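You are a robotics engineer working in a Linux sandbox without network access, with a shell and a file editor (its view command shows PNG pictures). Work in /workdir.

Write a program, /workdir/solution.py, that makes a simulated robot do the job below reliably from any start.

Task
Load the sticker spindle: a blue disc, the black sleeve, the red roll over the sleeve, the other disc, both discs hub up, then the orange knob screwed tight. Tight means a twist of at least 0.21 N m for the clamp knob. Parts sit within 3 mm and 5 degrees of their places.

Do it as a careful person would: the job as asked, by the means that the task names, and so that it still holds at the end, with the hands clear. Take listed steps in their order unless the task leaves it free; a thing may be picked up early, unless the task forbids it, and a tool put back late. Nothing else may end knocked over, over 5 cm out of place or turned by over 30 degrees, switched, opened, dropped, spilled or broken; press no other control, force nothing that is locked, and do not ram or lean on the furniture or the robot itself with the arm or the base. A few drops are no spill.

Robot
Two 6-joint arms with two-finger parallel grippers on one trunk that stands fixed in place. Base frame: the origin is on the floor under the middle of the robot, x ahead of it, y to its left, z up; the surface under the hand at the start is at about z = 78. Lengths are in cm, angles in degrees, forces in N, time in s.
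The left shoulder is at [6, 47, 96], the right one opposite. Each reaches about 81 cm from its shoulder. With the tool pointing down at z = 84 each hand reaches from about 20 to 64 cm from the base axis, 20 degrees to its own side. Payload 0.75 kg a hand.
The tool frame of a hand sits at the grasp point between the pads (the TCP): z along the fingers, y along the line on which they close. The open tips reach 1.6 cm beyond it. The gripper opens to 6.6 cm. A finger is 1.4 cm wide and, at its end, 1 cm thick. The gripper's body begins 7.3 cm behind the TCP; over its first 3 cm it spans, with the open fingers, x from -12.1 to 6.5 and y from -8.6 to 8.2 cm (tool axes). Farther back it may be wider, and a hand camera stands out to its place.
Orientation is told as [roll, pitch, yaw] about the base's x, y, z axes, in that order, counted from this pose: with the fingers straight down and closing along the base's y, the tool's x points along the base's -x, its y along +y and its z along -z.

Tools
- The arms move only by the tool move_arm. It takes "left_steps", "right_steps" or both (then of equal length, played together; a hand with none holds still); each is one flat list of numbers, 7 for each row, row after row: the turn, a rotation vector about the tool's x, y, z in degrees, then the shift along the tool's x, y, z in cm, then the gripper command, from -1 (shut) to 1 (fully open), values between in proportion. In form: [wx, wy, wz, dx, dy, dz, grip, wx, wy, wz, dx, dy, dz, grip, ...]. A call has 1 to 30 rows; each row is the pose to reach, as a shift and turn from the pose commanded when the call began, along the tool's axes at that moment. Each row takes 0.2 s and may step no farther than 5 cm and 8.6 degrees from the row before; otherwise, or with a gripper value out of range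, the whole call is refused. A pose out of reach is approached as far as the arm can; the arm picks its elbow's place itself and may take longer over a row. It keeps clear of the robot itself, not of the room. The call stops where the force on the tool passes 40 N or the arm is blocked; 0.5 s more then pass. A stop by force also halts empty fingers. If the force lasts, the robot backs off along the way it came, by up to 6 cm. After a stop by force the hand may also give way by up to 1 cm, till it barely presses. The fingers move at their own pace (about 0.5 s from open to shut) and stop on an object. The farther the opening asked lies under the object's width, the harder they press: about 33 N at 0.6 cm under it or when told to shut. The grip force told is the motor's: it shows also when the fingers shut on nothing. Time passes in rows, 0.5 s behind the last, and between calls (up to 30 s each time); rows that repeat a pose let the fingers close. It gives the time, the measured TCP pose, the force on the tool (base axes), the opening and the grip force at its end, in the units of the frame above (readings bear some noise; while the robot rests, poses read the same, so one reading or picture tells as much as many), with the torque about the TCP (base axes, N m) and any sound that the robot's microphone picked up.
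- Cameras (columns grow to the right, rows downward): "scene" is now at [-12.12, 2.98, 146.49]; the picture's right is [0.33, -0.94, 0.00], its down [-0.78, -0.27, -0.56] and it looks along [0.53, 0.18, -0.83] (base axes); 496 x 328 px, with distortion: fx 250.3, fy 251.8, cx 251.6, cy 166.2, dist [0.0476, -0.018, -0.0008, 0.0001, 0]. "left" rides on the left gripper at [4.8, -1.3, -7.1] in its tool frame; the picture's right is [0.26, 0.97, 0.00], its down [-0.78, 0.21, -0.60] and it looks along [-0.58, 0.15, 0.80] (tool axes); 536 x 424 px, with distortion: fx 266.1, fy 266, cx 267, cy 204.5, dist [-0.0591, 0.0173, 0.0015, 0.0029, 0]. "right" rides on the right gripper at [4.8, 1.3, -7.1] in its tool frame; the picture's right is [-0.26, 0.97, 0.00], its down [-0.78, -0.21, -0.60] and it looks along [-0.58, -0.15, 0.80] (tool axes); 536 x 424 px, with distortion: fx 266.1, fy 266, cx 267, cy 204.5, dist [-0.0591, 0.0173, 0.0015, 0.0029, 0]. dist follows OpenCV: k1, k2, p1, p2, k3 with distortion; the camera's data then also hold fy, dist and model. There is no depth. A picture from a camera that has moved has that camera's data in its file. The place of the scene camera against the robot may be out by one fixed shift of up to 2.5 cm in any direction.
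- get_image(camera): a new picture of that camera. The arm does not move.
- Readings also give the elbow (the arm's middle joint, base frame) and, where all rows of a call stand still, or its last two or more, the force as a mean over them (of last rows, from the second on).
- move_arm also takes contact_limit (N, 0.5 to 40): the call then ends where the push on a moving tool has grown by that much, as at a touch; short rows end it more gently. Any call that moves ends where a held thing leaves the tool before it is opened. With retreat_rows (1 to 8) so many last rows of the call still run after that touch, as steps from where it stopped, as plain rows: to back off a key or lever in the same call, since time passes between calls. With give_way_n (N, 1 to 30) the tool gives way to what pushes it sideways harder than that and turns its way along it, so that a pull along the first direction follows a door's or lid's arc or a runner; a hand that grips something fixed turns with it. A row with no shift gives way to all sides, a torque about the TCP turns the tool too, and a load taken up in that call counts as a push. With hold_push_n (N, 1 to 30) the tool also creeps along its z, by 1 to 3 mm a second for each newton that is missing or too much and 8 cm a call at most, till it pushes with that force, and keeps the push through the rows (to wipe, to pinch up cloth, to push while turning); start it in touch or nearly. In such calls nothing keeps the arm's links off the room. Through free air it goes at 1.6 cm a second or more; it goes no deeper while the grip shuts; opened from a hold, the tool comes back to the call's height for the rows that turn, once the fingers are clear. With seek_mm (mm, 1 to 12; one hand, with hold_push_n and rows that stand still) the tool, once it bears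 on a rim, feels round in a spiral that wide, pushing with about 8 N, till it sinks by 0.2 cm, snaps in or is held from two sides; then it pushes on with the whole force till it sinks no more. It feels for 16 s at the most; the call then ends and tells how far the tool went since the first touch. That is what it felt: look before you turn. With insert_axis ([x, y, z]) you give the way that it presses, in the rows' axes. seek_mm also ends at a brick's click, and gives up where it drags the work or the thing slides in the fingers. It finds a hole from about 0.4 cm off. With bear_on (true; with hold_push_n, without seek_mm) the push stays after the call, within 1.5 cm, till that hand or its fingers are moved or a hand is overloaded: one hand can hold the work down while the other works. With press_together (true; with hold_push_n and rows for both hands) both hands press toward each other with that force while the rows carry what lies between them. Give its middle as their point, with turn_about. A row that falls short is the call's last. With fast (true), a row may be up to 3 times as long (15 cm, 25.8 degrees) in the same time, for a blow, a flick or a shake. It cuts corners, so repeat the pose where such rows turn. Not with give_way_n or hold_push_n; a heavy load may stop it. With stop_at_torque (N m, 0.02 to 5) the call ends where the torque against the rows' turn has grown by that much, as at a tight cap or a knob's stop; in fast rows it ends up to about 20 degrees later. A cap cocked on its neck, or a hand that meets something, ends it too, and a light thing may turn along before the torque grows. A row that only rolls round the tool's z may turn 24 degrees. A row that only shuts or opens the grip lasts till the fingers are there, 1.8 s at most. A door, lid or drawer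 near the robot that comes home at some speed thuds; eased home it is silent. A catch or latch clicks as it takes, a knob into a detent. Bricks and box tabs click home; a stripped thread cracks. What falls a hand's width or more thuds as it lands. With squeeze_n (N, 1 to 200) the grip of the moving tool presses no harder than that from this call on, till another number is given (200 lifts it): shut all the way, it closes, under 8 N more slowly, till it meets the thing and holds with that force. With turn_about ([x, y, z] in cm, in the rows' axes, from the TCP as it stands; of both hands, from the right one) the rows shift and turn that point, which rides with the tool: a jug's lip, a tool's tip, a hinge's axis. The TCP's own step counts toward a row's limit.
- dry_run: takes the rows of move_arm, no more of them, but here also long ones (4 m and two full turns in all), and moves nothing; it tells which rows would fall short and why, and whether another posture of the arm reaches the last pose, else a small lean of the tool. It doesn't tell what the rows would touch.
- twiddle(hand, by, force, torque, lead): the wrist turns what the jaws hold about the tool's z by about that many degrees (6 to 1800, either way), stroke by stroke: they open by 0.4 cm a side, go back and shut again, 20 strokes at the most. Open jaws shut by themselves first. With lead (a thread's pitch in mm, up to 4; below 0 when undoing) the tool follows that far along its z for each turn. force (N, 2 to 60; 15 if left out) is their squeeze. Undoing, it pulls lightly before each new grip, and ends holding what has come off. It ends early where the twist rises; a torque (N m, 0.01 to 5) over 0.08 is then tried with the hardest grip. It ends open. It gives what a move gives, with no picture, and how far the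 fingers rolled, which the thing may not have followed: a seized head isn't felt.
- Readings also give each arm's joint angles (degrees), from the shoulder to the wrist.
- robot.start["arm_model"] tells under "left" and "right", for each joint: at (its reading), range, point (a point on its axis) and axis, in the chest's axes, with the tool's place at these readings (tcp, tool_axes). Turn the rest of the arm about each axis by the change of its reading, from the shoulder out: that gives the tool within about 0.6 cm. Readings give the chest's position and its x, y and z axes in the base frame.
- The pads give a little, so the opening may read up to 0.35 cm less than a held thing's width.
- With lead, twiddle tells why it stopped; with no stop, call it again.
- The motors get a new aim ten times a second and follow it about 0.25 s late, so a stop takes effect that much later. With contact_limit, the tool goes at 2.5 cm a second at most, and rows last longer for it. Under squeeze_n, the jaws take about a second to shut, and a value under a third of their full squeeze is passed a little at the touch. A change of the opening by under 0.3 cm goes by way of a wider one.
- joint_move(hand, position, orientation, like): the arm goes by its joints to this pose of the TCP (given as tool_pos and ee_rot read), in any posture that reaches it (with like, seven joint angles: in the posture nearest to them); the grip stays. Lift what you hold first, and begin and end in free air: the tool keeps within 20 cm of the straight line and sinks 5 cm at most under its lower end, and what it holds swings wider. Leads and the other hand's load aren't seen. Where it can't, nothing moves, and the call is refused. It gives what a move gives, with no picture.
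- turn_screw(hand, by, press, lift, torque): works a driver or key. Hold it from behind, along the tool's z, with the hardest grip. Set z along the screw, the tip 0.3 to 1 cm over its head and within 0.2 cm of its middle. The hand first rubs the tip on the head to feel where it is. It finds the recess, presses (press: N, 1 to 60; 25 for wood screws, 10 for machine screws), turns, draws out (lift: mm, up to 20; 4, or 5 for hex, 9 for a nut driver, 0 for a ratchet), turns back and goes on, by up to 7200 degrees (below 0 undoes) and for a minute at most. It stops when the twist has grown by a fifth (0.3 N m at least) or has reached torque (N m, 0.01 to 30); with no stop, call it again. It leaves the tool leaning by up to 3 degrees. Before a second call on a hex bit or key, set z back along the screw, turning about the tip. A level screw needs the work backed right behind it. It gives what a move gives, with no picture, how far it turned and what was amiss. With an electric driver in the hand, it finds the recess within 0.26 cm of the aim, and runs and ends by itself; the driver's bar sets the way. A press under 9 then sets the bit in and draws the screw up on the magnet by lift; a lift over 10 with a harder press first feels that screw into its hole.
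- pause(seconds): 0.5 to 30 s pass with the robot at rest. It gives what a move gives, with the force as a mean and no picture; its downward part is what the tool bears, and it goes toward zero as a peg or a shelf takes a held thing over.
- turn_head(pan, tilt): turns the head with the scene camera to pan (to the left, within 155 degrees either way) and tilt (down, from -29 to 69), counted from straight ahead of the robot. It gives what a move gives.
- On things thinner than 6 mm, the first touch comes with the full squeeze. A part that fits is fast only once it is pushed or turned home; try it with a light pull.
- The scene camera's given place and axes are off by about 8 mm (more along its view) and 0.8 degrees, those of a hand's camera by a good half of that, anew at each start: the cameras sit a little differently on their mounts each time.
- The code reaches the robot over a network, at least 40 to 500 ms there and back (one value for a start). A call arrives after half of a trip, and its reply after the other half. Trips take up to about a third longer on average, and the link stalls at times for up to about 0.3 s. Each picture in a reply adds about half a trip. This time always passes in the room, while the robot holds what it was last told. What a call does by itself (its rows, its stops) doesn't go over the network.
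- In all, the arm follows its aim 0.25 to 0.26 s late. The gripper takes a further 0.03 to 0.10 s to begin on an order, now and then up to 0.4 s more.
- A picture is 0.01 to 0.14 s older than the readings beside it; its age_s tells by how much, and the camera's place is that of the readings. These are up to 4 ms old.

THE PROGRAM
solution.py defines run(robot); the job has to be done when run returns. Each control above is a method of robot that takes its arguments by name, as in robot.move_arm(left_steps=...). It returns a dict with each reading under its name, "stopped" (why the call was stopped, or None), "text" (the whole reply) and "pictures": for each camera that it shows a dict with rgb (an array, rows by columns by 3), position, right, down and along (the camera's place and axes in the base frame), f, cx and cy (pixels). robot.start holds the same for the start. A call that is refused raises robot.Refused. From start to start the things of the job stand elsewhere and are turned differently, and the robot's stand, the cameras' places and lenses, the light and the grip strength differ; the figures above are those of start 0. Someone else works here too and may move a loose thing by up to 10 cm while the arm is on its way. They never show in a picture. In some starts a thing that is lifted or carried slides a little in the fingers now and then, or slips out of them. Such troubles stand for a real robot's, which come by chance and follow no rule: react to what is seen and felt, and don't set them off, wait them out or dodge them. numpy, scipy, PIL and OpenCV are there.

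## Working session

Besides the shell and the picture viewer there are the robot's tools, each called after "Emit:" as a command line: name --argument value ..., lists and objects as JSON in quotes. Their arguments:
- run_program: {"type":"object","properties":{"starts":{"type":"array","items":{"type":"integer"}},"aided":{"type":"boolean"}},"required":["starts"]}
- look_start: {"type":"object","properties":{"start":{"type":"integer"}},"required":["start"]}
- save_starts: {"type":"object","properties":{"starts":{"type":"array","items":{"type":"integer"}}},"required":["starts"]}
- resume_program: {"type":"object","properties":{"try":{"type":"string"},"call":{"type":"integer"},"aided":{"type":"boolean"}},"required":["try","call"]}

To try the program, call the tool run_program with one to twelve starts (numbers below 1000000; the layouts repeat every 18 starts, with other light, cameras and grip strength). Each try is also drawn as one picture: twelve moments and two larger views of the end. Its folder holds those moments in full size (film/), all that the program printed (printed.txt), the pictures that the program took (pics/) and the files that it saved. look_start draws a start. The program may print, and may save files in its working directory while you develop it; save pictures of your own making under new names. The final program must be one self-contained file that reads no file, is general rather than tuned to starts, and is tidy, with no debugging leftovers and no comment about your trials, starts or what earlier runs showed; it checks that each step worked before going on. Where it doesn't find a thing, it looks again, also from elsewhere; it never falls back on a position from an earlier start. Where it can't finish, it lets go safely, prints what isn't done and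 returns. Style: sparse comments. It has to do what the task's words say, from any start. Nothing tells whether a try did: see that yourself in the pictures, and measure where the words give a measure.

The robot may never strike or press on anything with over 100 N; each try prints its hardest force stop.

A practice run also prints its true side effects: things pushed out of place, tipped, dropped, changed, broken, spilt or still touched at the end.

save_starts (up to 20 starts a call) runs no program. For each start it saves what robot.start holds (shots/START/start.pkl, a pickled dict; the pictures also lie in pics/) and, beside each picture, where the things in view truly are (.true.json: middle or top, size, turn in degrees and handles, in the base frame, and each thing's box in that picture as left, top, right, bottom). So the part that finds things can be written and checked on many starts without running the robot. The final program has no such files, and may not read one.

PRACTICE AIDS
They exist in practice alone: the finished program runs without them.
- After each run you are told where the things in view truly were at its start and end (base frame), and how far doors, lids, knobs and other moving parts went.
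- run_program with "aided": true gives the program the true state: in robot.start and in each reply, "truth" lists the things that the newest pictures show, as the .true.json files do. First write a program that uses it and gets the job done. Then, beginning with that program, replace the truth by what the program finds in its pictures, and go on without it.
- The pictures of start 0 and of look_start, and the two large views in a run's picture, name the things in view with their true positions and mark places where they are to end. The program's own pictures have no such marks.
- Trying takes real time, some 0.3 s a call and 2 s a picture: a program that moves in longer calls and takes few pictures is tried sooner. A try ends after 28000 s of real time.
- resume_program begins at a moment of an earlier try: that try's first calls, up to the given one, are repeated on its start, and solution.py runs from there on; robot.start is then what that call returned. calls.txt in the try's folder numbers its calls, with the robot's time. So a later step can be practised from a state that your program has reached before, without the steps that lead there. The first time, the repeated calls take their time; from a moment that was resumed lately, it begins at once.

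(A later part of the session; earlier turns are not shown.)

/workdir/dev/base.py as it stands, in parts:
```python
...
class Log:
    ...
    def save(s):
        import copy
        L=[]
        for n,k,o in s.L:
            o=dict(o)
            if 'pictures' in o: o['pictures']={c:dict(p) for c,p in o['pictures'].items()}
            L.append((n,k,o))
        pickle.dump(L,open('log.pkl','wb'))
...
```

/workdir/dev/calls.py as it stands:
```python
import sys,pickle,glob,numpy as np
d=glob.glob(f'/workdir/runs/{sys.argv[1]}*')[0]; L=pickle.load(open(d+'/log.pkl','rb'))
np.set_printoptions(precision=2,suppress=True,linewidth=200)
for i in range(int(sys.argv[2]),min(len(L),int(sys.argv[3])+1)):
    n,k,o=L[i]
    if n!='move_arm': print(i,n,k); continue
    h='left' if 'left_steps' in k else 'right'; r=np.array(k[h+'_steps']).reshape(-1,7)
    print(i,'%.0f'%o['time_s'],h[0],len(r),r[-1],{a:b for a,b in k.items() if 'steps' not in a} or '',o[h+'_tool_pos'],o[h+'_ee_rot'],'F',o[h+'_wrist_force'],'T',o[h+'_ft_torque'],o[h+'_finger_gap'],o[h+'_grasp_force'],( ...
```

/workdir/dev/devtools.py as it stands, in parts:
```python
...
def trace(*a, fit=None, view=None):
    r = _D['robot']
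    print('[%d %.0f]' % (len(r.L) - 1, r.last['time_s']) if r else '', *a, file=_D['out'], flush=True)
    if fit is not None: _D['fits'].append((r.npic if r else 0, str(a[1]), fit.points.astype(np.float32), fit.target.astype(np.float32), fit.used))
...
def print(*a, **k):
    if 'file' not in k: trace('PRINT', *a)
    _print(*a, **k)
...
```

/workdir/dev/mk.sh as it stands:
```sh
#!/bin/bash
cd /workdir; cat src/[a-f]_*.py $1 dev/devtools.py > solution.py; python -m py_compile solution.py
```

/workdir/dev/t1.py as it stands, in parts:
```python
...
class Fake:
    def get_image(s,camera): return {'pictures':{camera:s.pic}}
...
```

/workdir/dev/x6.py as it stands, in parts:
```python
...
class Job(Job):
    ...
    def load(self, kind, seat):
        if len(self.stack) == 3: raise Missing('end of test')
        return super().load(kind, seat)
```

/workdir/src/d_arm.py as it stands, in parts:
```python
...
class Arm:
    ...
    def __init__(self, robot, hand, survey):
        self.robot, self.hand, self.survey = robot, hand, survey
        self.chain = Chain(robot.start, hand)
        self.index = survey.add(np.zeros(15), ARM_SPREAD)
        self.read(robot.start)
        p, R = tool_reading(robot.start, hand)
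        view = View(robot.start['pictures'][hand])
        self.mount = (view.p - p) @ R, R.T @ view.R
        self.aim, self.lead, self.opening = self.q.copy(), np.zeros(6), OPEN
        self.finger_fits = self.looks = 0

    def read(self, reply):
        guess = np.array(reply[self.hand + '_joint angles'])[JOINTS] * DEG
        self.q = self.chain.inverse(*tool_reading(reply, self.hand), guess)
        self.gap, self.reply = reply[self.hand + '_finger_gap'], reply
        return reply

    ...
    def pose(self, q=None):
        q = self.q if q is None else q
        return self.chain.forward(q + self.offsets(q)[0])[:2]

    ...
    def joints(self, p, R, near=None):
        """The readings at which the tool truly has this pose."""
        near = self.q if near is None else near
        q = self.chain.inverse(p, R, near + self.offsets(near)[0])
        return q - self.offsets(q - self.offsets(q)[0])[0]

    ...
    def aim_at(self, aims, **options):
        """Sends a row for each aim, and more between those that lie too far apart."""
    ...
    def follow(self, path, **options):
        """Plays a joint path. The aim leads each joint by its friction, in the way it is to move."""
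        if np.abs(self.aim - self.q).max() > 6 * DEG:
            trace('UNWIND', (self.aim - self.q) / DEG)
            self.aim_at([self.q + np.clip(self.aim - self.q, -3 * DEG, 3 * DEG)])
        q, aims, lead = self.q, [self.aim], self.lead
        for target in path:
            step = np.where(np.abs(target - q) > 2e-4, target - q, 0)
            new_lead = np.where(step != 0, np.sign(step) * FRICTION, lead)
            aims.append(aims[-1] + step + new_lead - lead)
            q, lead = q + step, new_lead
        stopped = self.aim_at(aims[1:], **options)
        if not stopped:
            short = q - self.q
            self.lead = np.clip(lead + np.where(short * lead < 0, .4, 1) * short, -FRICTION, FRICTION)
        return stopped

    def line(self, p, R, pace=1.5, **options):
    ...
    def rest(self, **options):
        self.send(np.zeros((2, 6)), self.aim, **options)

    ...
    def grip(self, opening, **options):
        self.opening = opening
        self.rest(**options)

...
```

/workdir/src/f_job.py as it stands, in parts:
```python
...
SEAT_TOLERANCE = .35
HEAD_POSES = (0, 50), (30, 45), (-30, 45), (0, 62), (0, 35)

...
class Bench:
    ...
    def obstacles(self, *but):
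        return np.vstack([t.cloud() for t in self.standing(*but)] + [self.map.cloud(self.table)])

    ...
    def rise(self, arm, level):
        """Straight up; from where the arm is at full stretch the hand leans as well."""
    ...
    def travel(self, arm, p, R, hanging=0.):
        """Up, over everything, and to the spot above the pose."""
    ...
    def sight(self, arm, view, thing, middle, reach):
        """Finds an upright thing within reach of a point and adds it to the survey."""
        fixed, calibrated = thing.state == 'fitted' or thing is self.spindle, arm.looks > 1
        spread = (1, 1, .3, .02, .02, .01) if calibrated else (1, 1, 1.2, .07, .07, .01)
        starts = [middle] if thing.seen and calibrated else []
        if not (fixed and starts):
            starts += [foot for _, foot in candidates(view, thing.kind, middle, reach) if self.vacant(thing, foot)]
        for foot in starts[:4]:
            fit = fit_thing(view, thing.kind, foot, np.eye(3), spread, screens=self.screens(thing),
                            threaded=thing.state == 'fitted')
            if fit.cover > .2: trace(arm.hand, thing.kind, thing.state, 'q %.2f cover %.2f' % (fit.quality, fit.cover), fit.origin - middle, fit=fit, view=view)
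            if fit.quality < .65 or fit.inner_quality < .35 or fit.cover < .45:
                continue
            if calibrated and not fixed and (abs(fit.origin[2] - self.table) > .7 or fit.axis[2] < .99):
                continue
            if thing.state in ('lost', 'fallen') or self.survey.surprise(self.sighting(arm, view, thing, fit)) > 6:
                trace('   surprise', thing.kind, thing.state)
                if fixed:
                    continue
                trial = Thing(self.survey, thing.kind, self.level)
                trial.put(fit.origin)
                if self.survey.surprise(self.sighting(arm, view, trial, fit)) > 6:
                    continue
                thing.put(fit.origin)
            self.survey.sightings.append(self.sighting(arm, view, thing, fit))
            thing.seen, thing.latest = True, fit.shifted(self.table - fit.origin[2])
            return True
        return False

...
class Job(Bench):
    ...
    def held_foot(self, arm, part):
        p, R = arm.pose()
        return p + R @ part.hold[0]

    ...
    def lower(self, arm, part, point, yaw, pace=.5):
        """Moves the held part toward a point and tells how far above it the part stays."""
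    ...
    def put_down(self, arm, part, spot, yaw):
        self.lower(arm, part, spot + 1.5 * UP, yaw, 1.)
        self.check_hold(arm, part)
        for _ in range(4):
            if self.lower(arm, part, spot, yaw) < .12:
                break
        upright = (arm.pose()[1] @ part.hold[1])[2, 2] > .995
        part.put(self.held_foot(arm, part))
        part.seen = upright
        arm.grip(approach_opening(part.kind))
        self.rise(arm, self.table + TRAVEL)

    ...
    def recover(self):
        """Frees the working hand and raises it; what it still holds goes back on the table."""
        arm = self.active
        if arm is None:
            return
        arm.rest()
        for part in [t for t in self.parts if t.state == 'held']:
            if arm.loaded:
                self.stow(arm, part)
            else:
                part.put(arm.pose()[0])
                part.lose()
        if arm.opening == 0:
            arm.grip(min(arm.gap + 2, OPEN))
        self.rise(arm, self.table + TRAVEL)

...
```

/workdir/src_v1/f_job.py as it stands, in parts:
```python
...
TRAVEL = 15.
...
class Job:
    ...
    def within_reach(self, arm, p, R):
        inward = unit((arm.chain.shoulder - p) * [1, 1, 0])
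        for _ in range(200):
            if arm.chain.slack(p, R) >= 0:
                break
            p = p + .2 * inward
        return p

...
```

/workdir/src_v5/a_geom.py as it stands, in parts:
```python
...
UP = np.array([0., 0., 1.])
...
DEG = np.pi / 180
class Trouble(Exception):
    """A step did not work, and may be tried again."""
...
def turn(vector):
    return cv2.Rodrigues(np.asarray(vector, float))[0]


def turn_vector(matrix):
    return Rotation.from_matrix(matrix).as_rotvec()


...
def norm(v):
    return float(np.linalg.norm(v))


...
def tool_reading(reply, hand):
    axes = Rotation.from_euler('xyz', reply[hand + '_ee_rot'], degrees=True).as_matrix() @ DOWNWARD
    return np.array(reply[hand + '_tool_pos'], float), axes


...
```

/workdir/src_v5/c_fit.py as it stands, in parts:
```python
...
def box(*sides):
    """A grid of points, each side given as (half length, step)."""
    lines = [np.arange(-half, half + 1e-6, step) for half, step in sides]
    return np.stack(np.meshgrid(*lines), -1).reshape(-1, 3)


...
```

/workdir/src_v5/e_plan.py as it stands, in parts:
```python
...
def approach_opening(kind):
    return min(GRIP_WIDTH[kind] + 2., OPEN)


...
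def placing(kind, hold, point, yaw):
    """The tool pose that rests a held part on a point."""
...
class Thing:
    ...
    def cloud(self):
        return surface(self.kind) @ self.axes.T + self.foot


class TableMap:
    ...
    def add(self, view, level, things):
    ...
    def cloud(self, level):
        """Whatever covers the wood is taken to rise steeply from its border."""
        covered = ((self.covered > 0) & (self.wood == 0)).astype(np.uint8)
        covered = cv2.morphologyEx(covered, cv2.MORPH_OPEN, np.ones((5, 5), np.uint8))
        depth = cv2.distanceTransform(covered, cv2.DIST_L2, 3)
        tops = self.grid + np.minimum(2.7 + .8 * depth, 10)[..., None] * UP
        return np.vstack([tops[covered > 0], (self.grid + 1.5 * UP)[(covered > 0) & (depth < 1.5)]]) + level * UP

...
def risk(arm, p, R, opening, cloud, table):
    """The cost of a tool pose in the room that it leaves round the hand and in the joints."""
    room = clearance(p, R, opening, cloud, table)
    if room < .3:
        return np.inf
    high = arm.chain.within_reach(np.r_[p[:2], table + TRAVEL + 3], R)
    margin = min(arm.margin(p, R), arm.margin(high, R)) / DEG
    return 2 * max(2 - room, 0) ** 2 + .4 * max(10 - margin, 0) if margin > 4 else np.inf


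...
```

View /workdir/runs/029_start1/film.png

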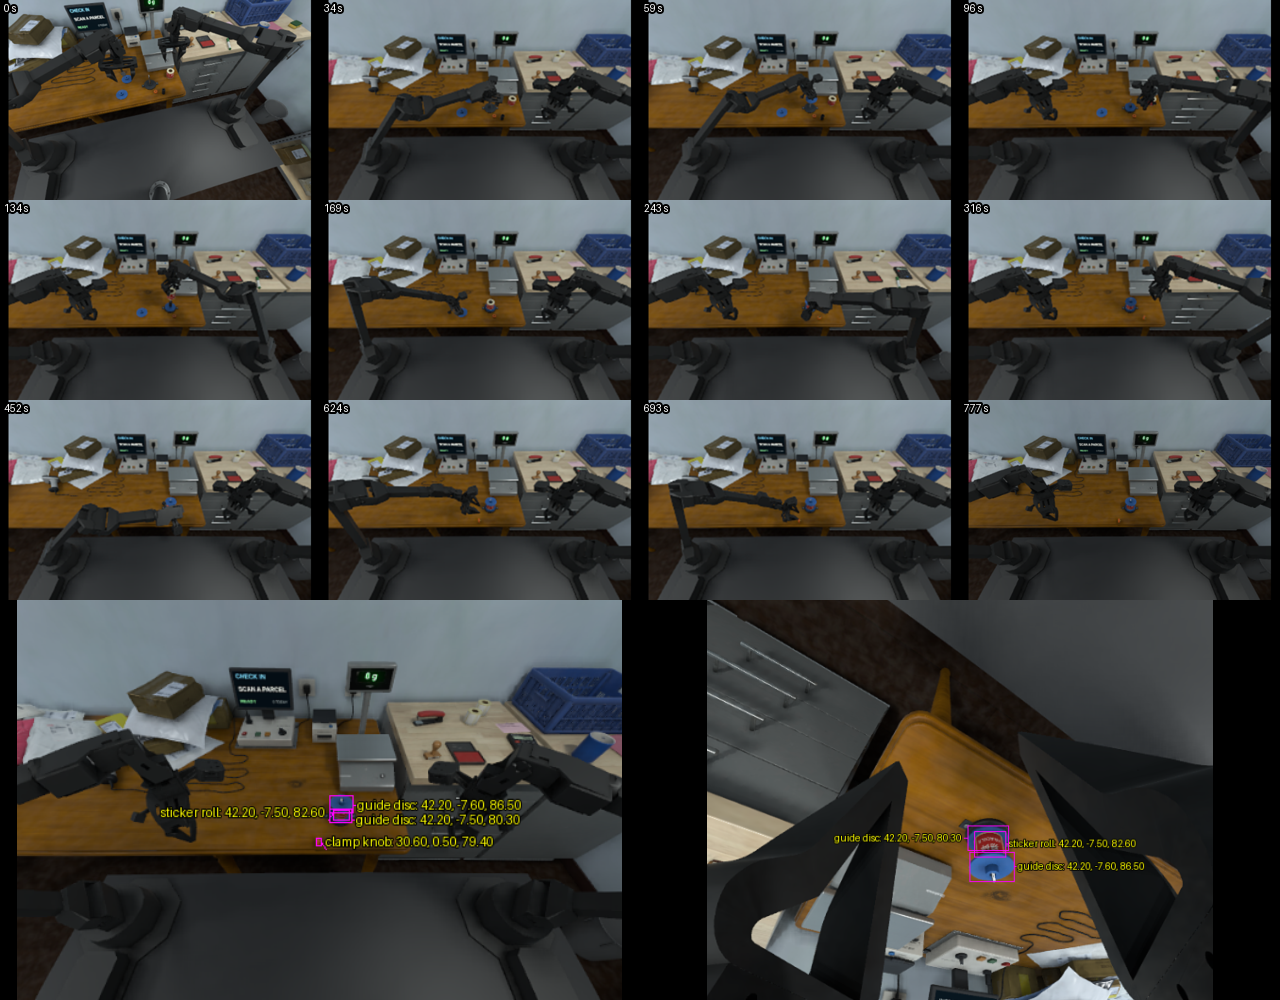

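```bash
cd /workdir && python dev/calls.py 029_start1 254 263 2>&1 | cut -c1-260 | head -20; python - <<'E'
import pickle,numpy as np
np.set_printoptions(precision=1,suppress=True,linewidth=200)
L=pickle.load(open('/workdir/runs/029_start1/log.pkl','rb'))
for i in list(range(255,263))+list(range(335,349)):
    n,k,o=L[i]
    if n!='move_arm': continue
    h='left' if 'left_steps' in k else 'right'
    print(i,h,np.array(o[h+'_tool_pos']),np.array(o[h+'_ee_rot']),np.array(o[h+'_joint angles']),np.array(o[h+'_elbow']),np.array(o[h+'_wrist_force']),o['stopped'], [l for l in o['text'].split('\n') if not l.split(':')[0] in o][:3])
print(L[0][2]['arm_model']['left']['range'])
E
```

```text
254 368 r 2 [0.   0.   0.   0.   0.   0.   0.21]  [37.26, -12.23, 89.8] [2.6, -0.3, -109.9] F [2.7, 2.6, -0.6] T [-0.03, -0.06, 0.03] 3.94 0.1  
255 372 r 15 [   0.      0.   -319.91    0.      0.      0.      0.21]  [37.28, -12.24, 89.84] [2.2, 1.6, -151.0] F [1.7, 3.0, 0.3] T [0.05, -0.02, -0.06] 3.94 0.1  
256 373 r 1 [0.   0.   0.   0.   0.   0.   0.21]  [37.27, -12.23, 89.85] [2.3, 1.5, -150.4] F [2.3, 0.5, -1.4] T [0.03, -0.1, -0.03] 3.94 0.0  
257 374 r 2 [ 0.  0.  0.  0.  0.  0. -1.] {'squeeze_n': 16} [37.26, -12.23, 89.85] [2.2, 1.5, -150.0] F [5.8, 5.2, 0.4] T [-0.18, 0.07, 0.03] 2.73 13.5  
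258 379 r 20 [  0.     0.   319.91   0.     0.     0.    -1.  ] {'stop_at_torque': 0.12} [37.27, -12.25, 89.78] [2.6, -0.3, -109.4] F [2.5, 1.6, -0.2] T [-0.04, -0.1, 0.07] 2.73 13.5  
259 380 r 2 [0.   0.   0.   0.   0.   0.   0.21]  [37.24, -12.28, 89.79] [2.6, -0.4, -110.2] F [-0.6, -1.3, -1.1] T [0.19, -0.06, 0.02] 4.02 0.1  
260 384 r 15 [   0.      0.   -320.21    0.      0.      0.      0.21]  [37.23, -12.22, 89.87] [2.2, 1.5, -150.3] F [2.1, 1.8, -0.3] T [-0.08, 0.05, -0.04] 4.02 0.1  
261 385 r 1 [0.   0.   0.   0.   0.   0.   0.21]  [37.23, -12.22, 89.88] [2.2, 1.5, -149.8] F [1.0, 0.7, -0.6] T [-0.06, 0.06, -0.03] 4.02 0.0  
262 387 r 2 [ 0.  0.  0.  0.  0.  0. -1.] {'squeeze_n': 16} [37.2, -12.26, 89.89] [2.3, 1.4, -149.9] F [1.1, 1.2, -0.4] T [-0.18, -0.01, 0.02] 2.61 15.0  
263 393 r 20 [  0.     0.   319.94   0.     0.     0.    -1.  ] {'stop_at_torque': 0.12} [37.24, -12.3, 89.82] [2.6, -0.4, -109.3] F [-0.6, 0.9, -0.1] T [0.19, -0.05, 0.04] 2.61 13.9  
256 left [31.1 -0.3 81.2] [   0.9   30.6 -147.3] [ 72.7  51.9   0.   60.5 -30.5  77.5 -65.5] [ 14.2  21.1 109.7] [ 0.  -1.3  2.5] None []
258 left [31.1 -0.3 81. ] [   1.1   30.5 -147.2] [ 72.7  51.9   0.   60.8 -30.5  77.  -65.2] [ 14.2  21.1 109.7] [ 1.7 -3.5  9.1] None []
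259 left [31.1 -0.4 81. ] [   1.4   30.4 -147.4] [ 72.7  52.    0.   60.8 -30.6  76.6 -65.4] [ 14.2  21.1 109.7] [-1.3  9.5  6.7] None []
260 left [31.2 -0.4 80.9] [   1.4   30.4 -147.4] [ 72.7  52.    0.   60.8 -30.6  76.6 -65.4] [ 14.2  21.1 109.7] [-0.3 10.6  5.7] None []
261 left [31.2 -0.5 80.9] [   1.4   30.4 -147.4] [ 72.7  52.    0.   60.8 -30.6  76.5 -65.4] [ 14.2  21.1 109.7] [-0.4  9.6  6.8] None []
262 left [31.2 -0.5 80.9] [   1.5   30.4 -147.4] [ 72.7  52.1   0.   60.7 -30.6  76.5 -65.4] [ 14.2  21.1 109.7] [-1.5 12.8  7.9] None []
336 left [ 30.2   0.5 105.2] [ -2.2  -0.5 -60.2] [ 61.7  40.5   0.   29.6   2.3 109.4   2.2] [ 17.1  25.8 115. ] [-8.2 14.  -6.8] None []
337 left [30.3  7.  91.6] [ -2.9 -43.1 -81.9] [ 48.4  10.6   0.  116.7  58.8  29.2 -81.7] [ 13.3  38.6 124.5] [ 5.4 -5.5 -2.8] None []
339 left [30.3  7.6 92.3] [ -2.3 -41.8 -81.7] [ 48.4   8.9   0.  116.7  53.6  29.8 -76.2] [ 12.8  39.2 124.8] [ 1.7 -3.5 -4.2] None []
340 left [32.   2.6 84.8] [  0.6 -47.6 -88.6] [  49.4   26.3    0.   110.8   85.8   27.4 -113.9] [ 18.2  32.7 120.2] [-4.5  5.8  2.5] None []
342 left [31.7  2.7 86.2] [ -0.2 -47.2 -88.9] [  49.3   24.3    0.   110.5   79.5   28.5 -107.6] [ 17.8  33.5 120.6] [-1.6  0.9 -4. ] None []
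343 left [31.9  1.5 84.9] [ -0.2 -48.7 -87.2] [  50.4   27.3    0.   109.4   88.    26.9 -114.2] [ 18.1  32.2 120. ] [-4.3  5.6  2.4] None []
344 left [31.8  1.5 86.4] [ -0.7 -48.3 -86.9] [  50.5   25.2    0.   109.    81.8   27.3 -107.2] [ 17.7  32.8 120.7] [-0.6  1.  -4.2] None []
345 left [31.8  1.2 85. ] [  0.2 -49.  -88.3] [  50.5   27.5    0.   109.    87.8   27.4 -114.5] [ 18.5  32.5 119.8] [-3.7  4.5  3.2] None []
346 left [31.5  1.4 86.2] [ -0.6 -48.4 -88.6] [  50.5   25.6    0.   108.8   81.7   28.3 -108.3] [ 17.2  32.8 120.4] [-2.4  1.1 -4.5] None []
347 left [32.2  1.5 83. ] [  0.4 -48.8 -87.4] [  50.3   30.     0.   109.5   94.    26.7 -121. ] [ 18.9  31.4 119.1] [-3.4  3.4  2.2] None []
348 left [32.2  1.5 83. ] [  0.4 -48.8 -87.4] [  50.3   30.1    0.   109.5   94.    26.7 -121. ] [ 18.9  31.4 119.1] [-2.5  2.3  3.2] None []
[[-175.0, 175.0], [-104.0, 70.0], [0.0, 0.0], [2.0, 178.0], [-175.0, 175.0], [-105.0, 126.0], [-175.0, 175.0]]
```

```bash
cd /workdir && cat dev/final.py; wc -l src/*.py; grep -n "trace(" src/*.py | cut -c1-200
```

```text
import glob,re,py_compile
s=''.join(open(f).read() for f in sorted(glob.glob('/workdir/src/[a-f]_*.py')))
s=''.join(l for l in s.splitlines(True) if 'trace(' not in l)
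for a,b in (("        stopped = arm.line(p, R, pace=pace, contact_limit=16)","        arm.line(p, R, pace=pace, contact_limit=16)"),
            ("        self.points, self.target, self.used = uv, target, used\n","")):
    assert s.count(a)==1,a
    s=s.replace(a,b)
open('/workdir/solution.py','w').write(s.rstrip('\n')+'\n')
py_compile.compile('/workdir/solution.py',doraise=True)
  129 src/a_geom.py
  201 src/b_vision.py
  254 src/c_fit.py
  200 src/d_arm.py
  181 src/e_plan.py
  692 src/f_job.py
 1657 total
src/d_arm.py:92:            trace('STOP', str(reply['stopped'])[:70], [l for l in reply['text'].split('\n') if not l.startswith(('left', 'right', 'chest', 'head', 'time', 'stopped'))])
src/d_arm.py:103:        if len(rows) > len(aims) + 1: trace('SPLIT', len(rows) - 1, len(aims))
src/d_arm.py:109:            trace('UNWIND', (self.aim - self.q) / DEG)
src/f_job.py:122:            if fit.cover > .2: trace(arm.hand, thing.kind, thing.state, 'q %.2f cover %.2f' % (fit.quality, fit.cover), fit.origin - middle, fit=fit, view=view)
src/f_job.py:128:                trace('   surprise', thing.kind, thing.state)
src/f_job.py:156:            trace('astray', part.kind, 'q %.2f cover %.2f' % (fit.quality, fit.cover), fit.origin, fit.axis, 'gap %.2f' % gap, 'colour %.2f' % colour_share(view, part.kind, fit, self.
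src/f_job.py:237:                    for t in self.standing(): trace(t.kind, t.foot, t.seen)
src/f_job.py:278:        trace('in hand', part.kind, 'q %.2f cover %.2f' % (best.quality, best.cover), best.origin, best.origin - hold[0], np.cross(hold[1][:, 2], best.axis) / DEG, 'gap', arm.gap, fit
src/f_job.py:295:                trace('seat', part.kind, part.foot - self.spindle.foot)
src/f_job.py:348:        trace('route', part.kind, '%.2f' % best[0], best[1].hand, np.array(best[2:]) / DEG, via)
src/f_job.py:428:        trace('  lower %.2f' % (point[2] - self.table), self.held_foot(arm, part) - np.r_[point[:2], self.table], arm.reply[arm.hand + '_wrist_force'], stopped)
src/f_job.py:459:            trace('  hover', self.held_foot(arm, part) - self.spindle.foot)
src/f_job.py:463:                trace('  felt', self.held_foot(arm, part) - self.spindle.foot)
src/f_job.py:508:        trace('flip', least, arm.hand, yaw / DEG)
src/f_job.py:531:        trace('pinched', arm.gap)
src/f_job.py:554:            trace('AGAIN', kind)
src/f_job.py:586:        trace('cinch', np.array(twists), friction, arm.reply[arm.hand + '_grasp_force'])
src/f_job.py:605:            trace('stroke %.0f' % (abs(arm.q[5] - before) / DEG), 'level %.2f' % level, 'twist %.3f' % arm.twist(), arm.gap, arm.pose()[0] - self.spindle.foot)
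```

```bash
cd /workdir && grep -c UNWIND runs/02[4-69]_*/trace.txt | grep -v ':0'; sed -n 1,5p runs/029_start1/calls.txt; sed -n 338,349p runs/029_start1/calls.txt
cat src/a_geom.py > solution.py; cat >> solution.py <<'E'


def run(robot):
    p, R = tool_reading(robot.start, 'left')
    print(p, robot.start['left_joint angles'])
    rows = []
    for d in (0, 1, 2, 3, 4, 5, 6):
        rows += [0, 0, 0, *(R.T @ [0, 0, -d]), .5]
    print(robot.dry_run(left_steps=[float(v) for v in rows])['text'])
    robot.turn_head(pan=0, tilt=62)
    robot.get_image(camera='scene')
    robot.turn_head(pan=20, tilt=55)
    robot.get_image(camera='scene')
E
```

```text
runs/029_start1/trace.txt:62
1 2.9 s move_arm
2 5.7 s move_arm
3 6.9 s turn_head
4 7.0 s get_image
5 10.7 s move_arm
338 557.0 s get_image
339 558.8 s move_arm
340 561.6 s move_arm
341 561.7 s get_image
342 562.9 s move_arm
343 564.1 s move_arm
344 564.9 s move_arm
345 566.1 s move_arm
346 566.9 s move_arm
347 570.4 s move_arm
348 571.4 s move_arm
349 572.2 s move_arm
```

Emit:
resume_program --try "029_start1" --call 347

```text
start 1: the program ran to its end; ended at 584 s after 5 calls; force stops 0; side effects: none; picture: runs/030_start1/film.png
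truly, at the start (base frame, cm): guide disc middle [38.3, 13.4, 78.9], turned 74.0 degrees; core sleeve middle [32.6, -15.4, 80.2], turned -51.0 degrees; sticker roll middle [47.1, -24.5, 80.8], turned -126.0 degrees; guide disc middle [51.5, 8.5, 78.9], turned -95.0 degrees; clamp knob middle [34.3, -10.1, 78.9], turned 71.0 degrees; parcel scale tare button middle [57.6, -25.0, 84.4], slid to -0.0 (shut 0.0, open 0.2); parcel scale middle [69.5, -19.0, 97.0], turned -90.0 degrees; rubber stamp middle [66.0, -46.0, 90.9], turned -80.0 degrees
truly, at the end (base frame, cm): guide disc middle [38.3, 13.4, 78.9], turned 74.0 degrees; core sleeve middle [42.2, -7.5, 83.4], turned -46.0 degrees; sticker roll middle [42.1, -7.5, 82.6], turned -104.0 degrees; guide disc middle [42.1, -7.5, 80.3], turned -105.0 degrees; clamp knob middle [34.3, -10.1, 78.9], turned 71.0 degrees
truly, parts that move: parcel scale tare button slides from 0 (shut) to 2 (open) mm: -0 at the start, -0 to -0 on the way, -0 at the end; mode dial turns from -40 (shut) to 40 (open) degrees: -40 at the start, -40 to -40 on the way, -40 at the end; undo key slides from 0 (shut) to 3 (open) mm: -0 at the start, -0 to -0 on the way, -0 at the end; feed key slides from 0 (shut) to 3 (open) mm: -0 at the start, -0 to -0 on the way, -0 at the end; print key slides from 0 (shut) to 3 (open) mm: -0 at the start, -0 to -0 on the way, -0 at the end
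[31.89  2.89 83.26] [48.5, 28.7, 0.0, 110.5, 87.2, 29.5, -116.3]
every row is in reach
```

```bash
cd /workdir && cp dev/final_1.py solution.py; ls -dt runs/* | head -2; ls $(ls -dt runs/* | head -1)/pics
```

```text
runs/030_start1
runs/029_start1
396_scene.json
396_scene.png
398_scene.json
398_scene.png
```

```bash
cd /workdir && cp -r src src_v6 && python - <<'E'
import re
def sub(f,a,b):
    s=open(f).read(); assert s.count(a)==1,(f,a,s.count(a)); open(f,'w').write(s.replace(a,b))
sub('src/d_arm.py',"""            self.aim_at([self.q + np.clip(self.aim - self.q, -3 * DEG, 3 * DEG)])
""","""            self.aim_at([self.q + np.clip(self.aim - self.q, -3 * DEG, 3 * DEG)])
            self.aim, self.lead = self.q.copy(), np.zeros(6)
""")
sub('src/d_arm.py',"""        self.finger_fits = self.looks = 0
""","""        self.finger_fits = self.looks = 0
        self.mishaps = []
""")
sub('src/e_plan.py','''    """The cost of a tool pose in the room that it leaves round the hand and in the joints."""
''','''    """The cost of a tool pose in the room that it leaves round the hand and in the joints, and in past failures."""
''')
sub('src/e_plan.py',"""    return 2 * max(2 - room, 0) ** 2 + .4 * max(10 - margin, 0) if margin > 4 else np.inf
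""","""    failures = sum(norm(p - at) < 4 and norm(turn_vector(R.T @ axes)) < 25 * DEG for at, axes in arm.mishaps)
    return 2 * max(2 - room, 0) ** 2 + .4 * max(10 - margin, 0) + failures ** 2 if margin > 4 else np.inf
""")
sub('src/f_job.py',"""            if fit.quality < .65 or fit.inner_quality < .35 or fit.cover < .45:
                continue
            if calibrated""","""            if fit.quality < (.88 if thing.toppled else .65) or fit.inner_quality < .35 or fit.cover < .45:
                continue
            if calibrated""")
sub('src/f_job.py',"""            return
        arm.rest()
""","""            return
        arm.mishaps.append(arm.pose())
        arm.rest()
""")
E
diff -r src_v6 src; grep -n "toppled" src/*.py | cut -c1-170; grep -n "AGAIN" -B3 -A3 src/f_job.py
```

```text
diff -r src_v6/d_arm.py src/d_arm.py
22a23
>         self.mishaps = []
110a112
>             self.aim, self.lead = self.q.copy(), np.zeros(6)
diff -r src_v6/e_plan.py src/e_plan.py
166c166
<     """The cost of a tool pose in the room that it leaves round the hand and in the joints."""
---
>     """The cost of a tool pose in the room that it leaves round the hand and in the joints, and in past failures."""
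172c172,173
<     return 2 * max(2 - room, 0) ** 2 + .4 * max(10 - margin, 0) if margin > 4 else np.inf
---
>     failures = sum(norm(p - at) < 4 and norm(turn_vector(R.T @ axes)) < 25 * DEG for at, axes in arm.mishaps)
>     return 2 * max(2 - room, 0) ** 2 + .4 * max(10 - margin, 0) + failures ** 2 if margin > 4 else np.inf
diff -r src_v6/f_job.py src/f_job.py
123c123
<             if fit.quality < .65 or fit.inner_quality < .35 or fit.cover < .45:
---
>             if fit.quality < (.88 if thing.toppled else .65) or fit.inner_quality < .35 or fit.cover < .45:
636a637
>         arm.mishaps.append(arm.pose())
src/e_plan.py:115:    def toppled(self):
src/f_job.py:54:        size = radius(part.kind) + part.toppled * height(part.kind) / 2
src/f_job.py:123:            if fit.quality < (.88 if thing.toppled else .65) or fit.inner_quality < .35 or fit.cover < .45:
src/f_job.py:304:# leans of the fingers against a part's axis, for a part that stands and for one that is toppled
src/f_job.py:317:        kind, cloud, toppled = part.kind, self.obstacles(part), start[1][2, 2] < .6
src/f_job.py:319:        for lean in RIGHTING_LEANS[:2 if kind == 'disc' else None] if toppled else LEANS:
src/f_job.py:321:            least = 5 * np.sin(set_down_tilt(kind, lean)) ** 2 if toppled else 8 * lean ** 2
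src/f_job.py:337:        best = (np.inf,) if part.toppled else self.last_leg(part, start, seat)
src/f_job.py:355:        point, way = planned_hold(kind, lean)[0], UP if part.toppled else axis
src/f_job.py:356:        above = ((part.foot - p) @ way - lowest(kind, -axis if part.toppled else -UP) + 2) * way
src/f_job.py:547:        if norm(offset[:2]) < .5 and not part.toppled and offset[2] < resting_level(kind, seat) + SEAT_TOLERANCE:
551-            return part.lose()
552-        (arm, lean, yaw, end_yaw), via = self.route(part, seat)
553-        if not self.pick(arm, part, lean, yaw):
554:            trace('AGAIN', kind)
555-            return
556-        if via is None:
557-            self.thread(arm, part, seat, end_yaw)
```

```bash
cd /workdir && python - <<'E'
from PIL import Image
import glob
fs=['runs/030_start1/pics/396_scene.png','runs/029_start1/pics/000_scene.png']
L=sorted(glob.glob('runs/029_start1/pics/*.png'))
print([f.split('/')[-1] for f in L][95:135])
im=Image.new('RGB',(1984,656))
for k,f in enumerate(fs): im.paste(Image.open(f).convert('RGB').resize((992,656),Image.LANCZOS),(992*k,0))
im.save('/tmp/p.png')
E
cat runs/030_start1/pics/396_scene.json; python -c "
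import pickle;L=pickle.load(open('runs/029_start1/log.pkl','rb'));print(L[0][2]['arm_model']['left'])"
```

```text
['306_right.png', '308_right.png', '310_right.png', '313_right.png', '316_right.png', '318_right.png', '321_right.png', '325_left.png', '328_right.png', '330_right.png', '332_right.png', '336_right.png', '339_right.png', '341_right.png', '344_right.png', '346_right.png', '353_right.png', '355_right.png', '357_right.png', '362_right.png', '365_right.png', '367_right.png', '369_right.png', '372_right.png', '379_left.png', '382_left.png', '386_left.png', '398_left.png', '401_left.png', '414_left.png', '417_left.png', '430_left.png', '433_left.png', '445_left.png', '448_left.png', '461_left.png', '464_left.png', '476_left.png', '480_left.png', '492_left.png']
{"position": [-12.59, 0.0, 145.61], "right": [-0.0003, -1.0, 0.0], "down": [-0.8821, 0.0003, -0.471], "along": [0.471, -0.0002, -0.8821], "f": 189.5, "cx": 251.6, "cy": 166.2, "fy": 190.7, "dist": [0.0476, -0.018, -0.0008, 0.0001, 0], "model": "radial", "age_s": 0.016}{'at': [61.33, 22.72, 0.0, 61.94, 0.06, 96.09, 61.2], 'range': [[-175.0, 175.0], [-104.0, 70.0], [0.0, 0.0], [2.0, 178.0], [-175.0, 175.0], [-105.0, 126.0], [-175.0, 175.0]], 'point': [[6.0, 47.0, -4.81], [6.0, 47.0, 0.0], [6.0, 47.0, 0.0], [14.19, 32.01, 25.37], [23.75, 14.54, 27.23], [28.52, 5.81, 28.16], [28.45, 5.92, 17.69]], 'axis': [[0.0, 0.0, -1.0], [0.8774, 0.4798, 0.0], [0.0, 0.0, 0.0], [0.8774, 0.4798, 0.0], [-0.4777, 0.8736, -0.0931], [0.8774, 0.4797, -0.001], [0.0071, -0.0109, 0.9999]], 'slides': [False, False, False, False, False, False, False], 'tcp': [28.39, 6.02, 8.19], 'tool_axes': [[-1.0, 0.0015, 0.0063], [0.0016, 0.9999, 0.0109], [-0.0063, 0.0109, -0.9999]]}
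```

View /tmp/p.png

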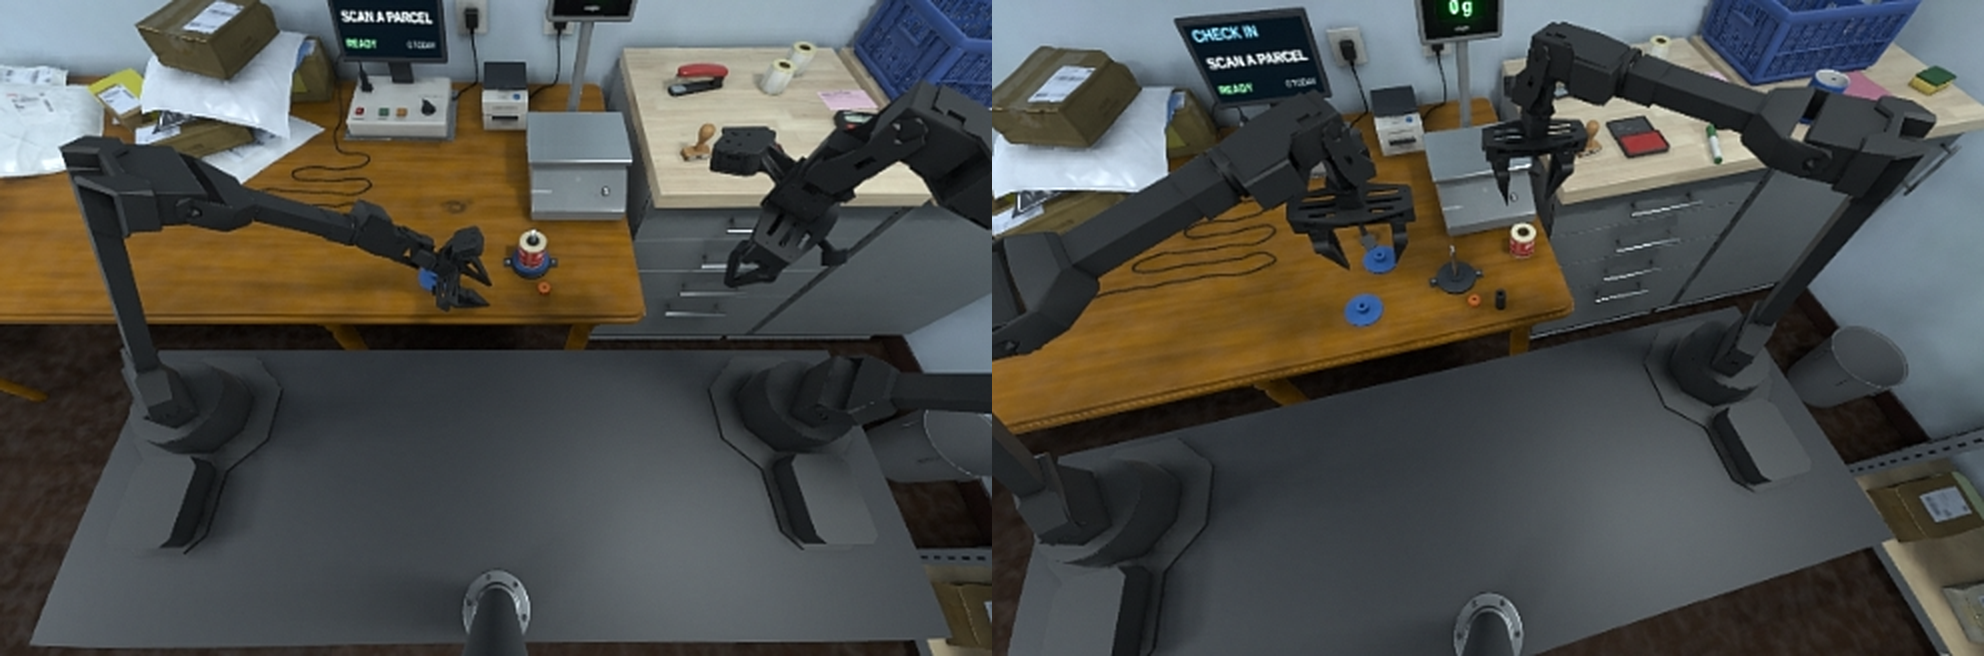

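```bash
cd /workdir && python - <<'E'
def sub(f,a,b):
    s=open(f).read(); assert s.count(a)==1,(f,a,s.count(a)); open(f,'w').write(s.replace(a,b))
sub('src/f_job.py',"""HEAD_POSES = (0, 50)""","""# the front of the plate that carries the arms
PLATE = np.array([11.5, 0, 82]) + box((6, 1.5), (60, 1.5), (2, 2))
HEAD_POSES = (0, 50)""")
sub('src/f_job.py',"""+ [self.map.cloud(self.table)])""","""+ [self.map.cloud(self.table), PLATE])""")
sub('src/f_job.py',"""            if self.lower(arm, part, spot, yaw) < .12:
                break
""","""            if self.lower(arm, part, spot, yaw) < .12:
                break
        else:
            arm.mishaps.append(arm.pose())
""")
E
python - <<'E'
import pickle,glob,numpy as np
S=set()
for f in glob.glob('/workdir/runs/02[0-9]_*/log.pkl')[:25]:
    s=pickle.load(open(f,'rb'))[0][2]
    S.add((tuple(np.round(s['chest position'],0)),tuple(np.round(s['arm_model']['left']['point'][1],1))))
print(S)
E
cat > dev/x7.py <<'E'


# experiment: the knob is let fall once, askew and from low down
class Job(Job):
    def thread(self, arm, part, rest, yaw):
        if part.kind != 'knob' or 'dropped' in self.__dict__:
            return super().thread(arm, part, rest, yaw)
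        self.dropped = True
        rng = np.random.default_rng(int(abs(self.robot.start['left_tool_pos'][0] * 1000)))
        p, R = placing(part.kind, part.hold, part.foot + rng.uniform(5, 8) * UP, yaw)
        R = R @ turn([0, rng.choice([-1, 1]) * rng.uniform(15, 30) * DEG, 0])
        self.travel(arm, p, R)
        arm.line(arm.chain.within_reach(p, R), R)
        trace('DROP', part.kind, self.held_foot(arm, part) - self.spindle.foot)
        arm.grip(approach_opening(part.kind))
        self.rise(arm, self.table + TRAVEL)
        raise Trouble('dropped for the test')
E
bash dev/mk.sh dev/x7.py && echo built
```

```text
{((np.float64(-0.0), np.float64(0.0), np.float64(96.0)), (np.float64(6.0), np.float64(47.0), np.float64(0.0)))}
built
```

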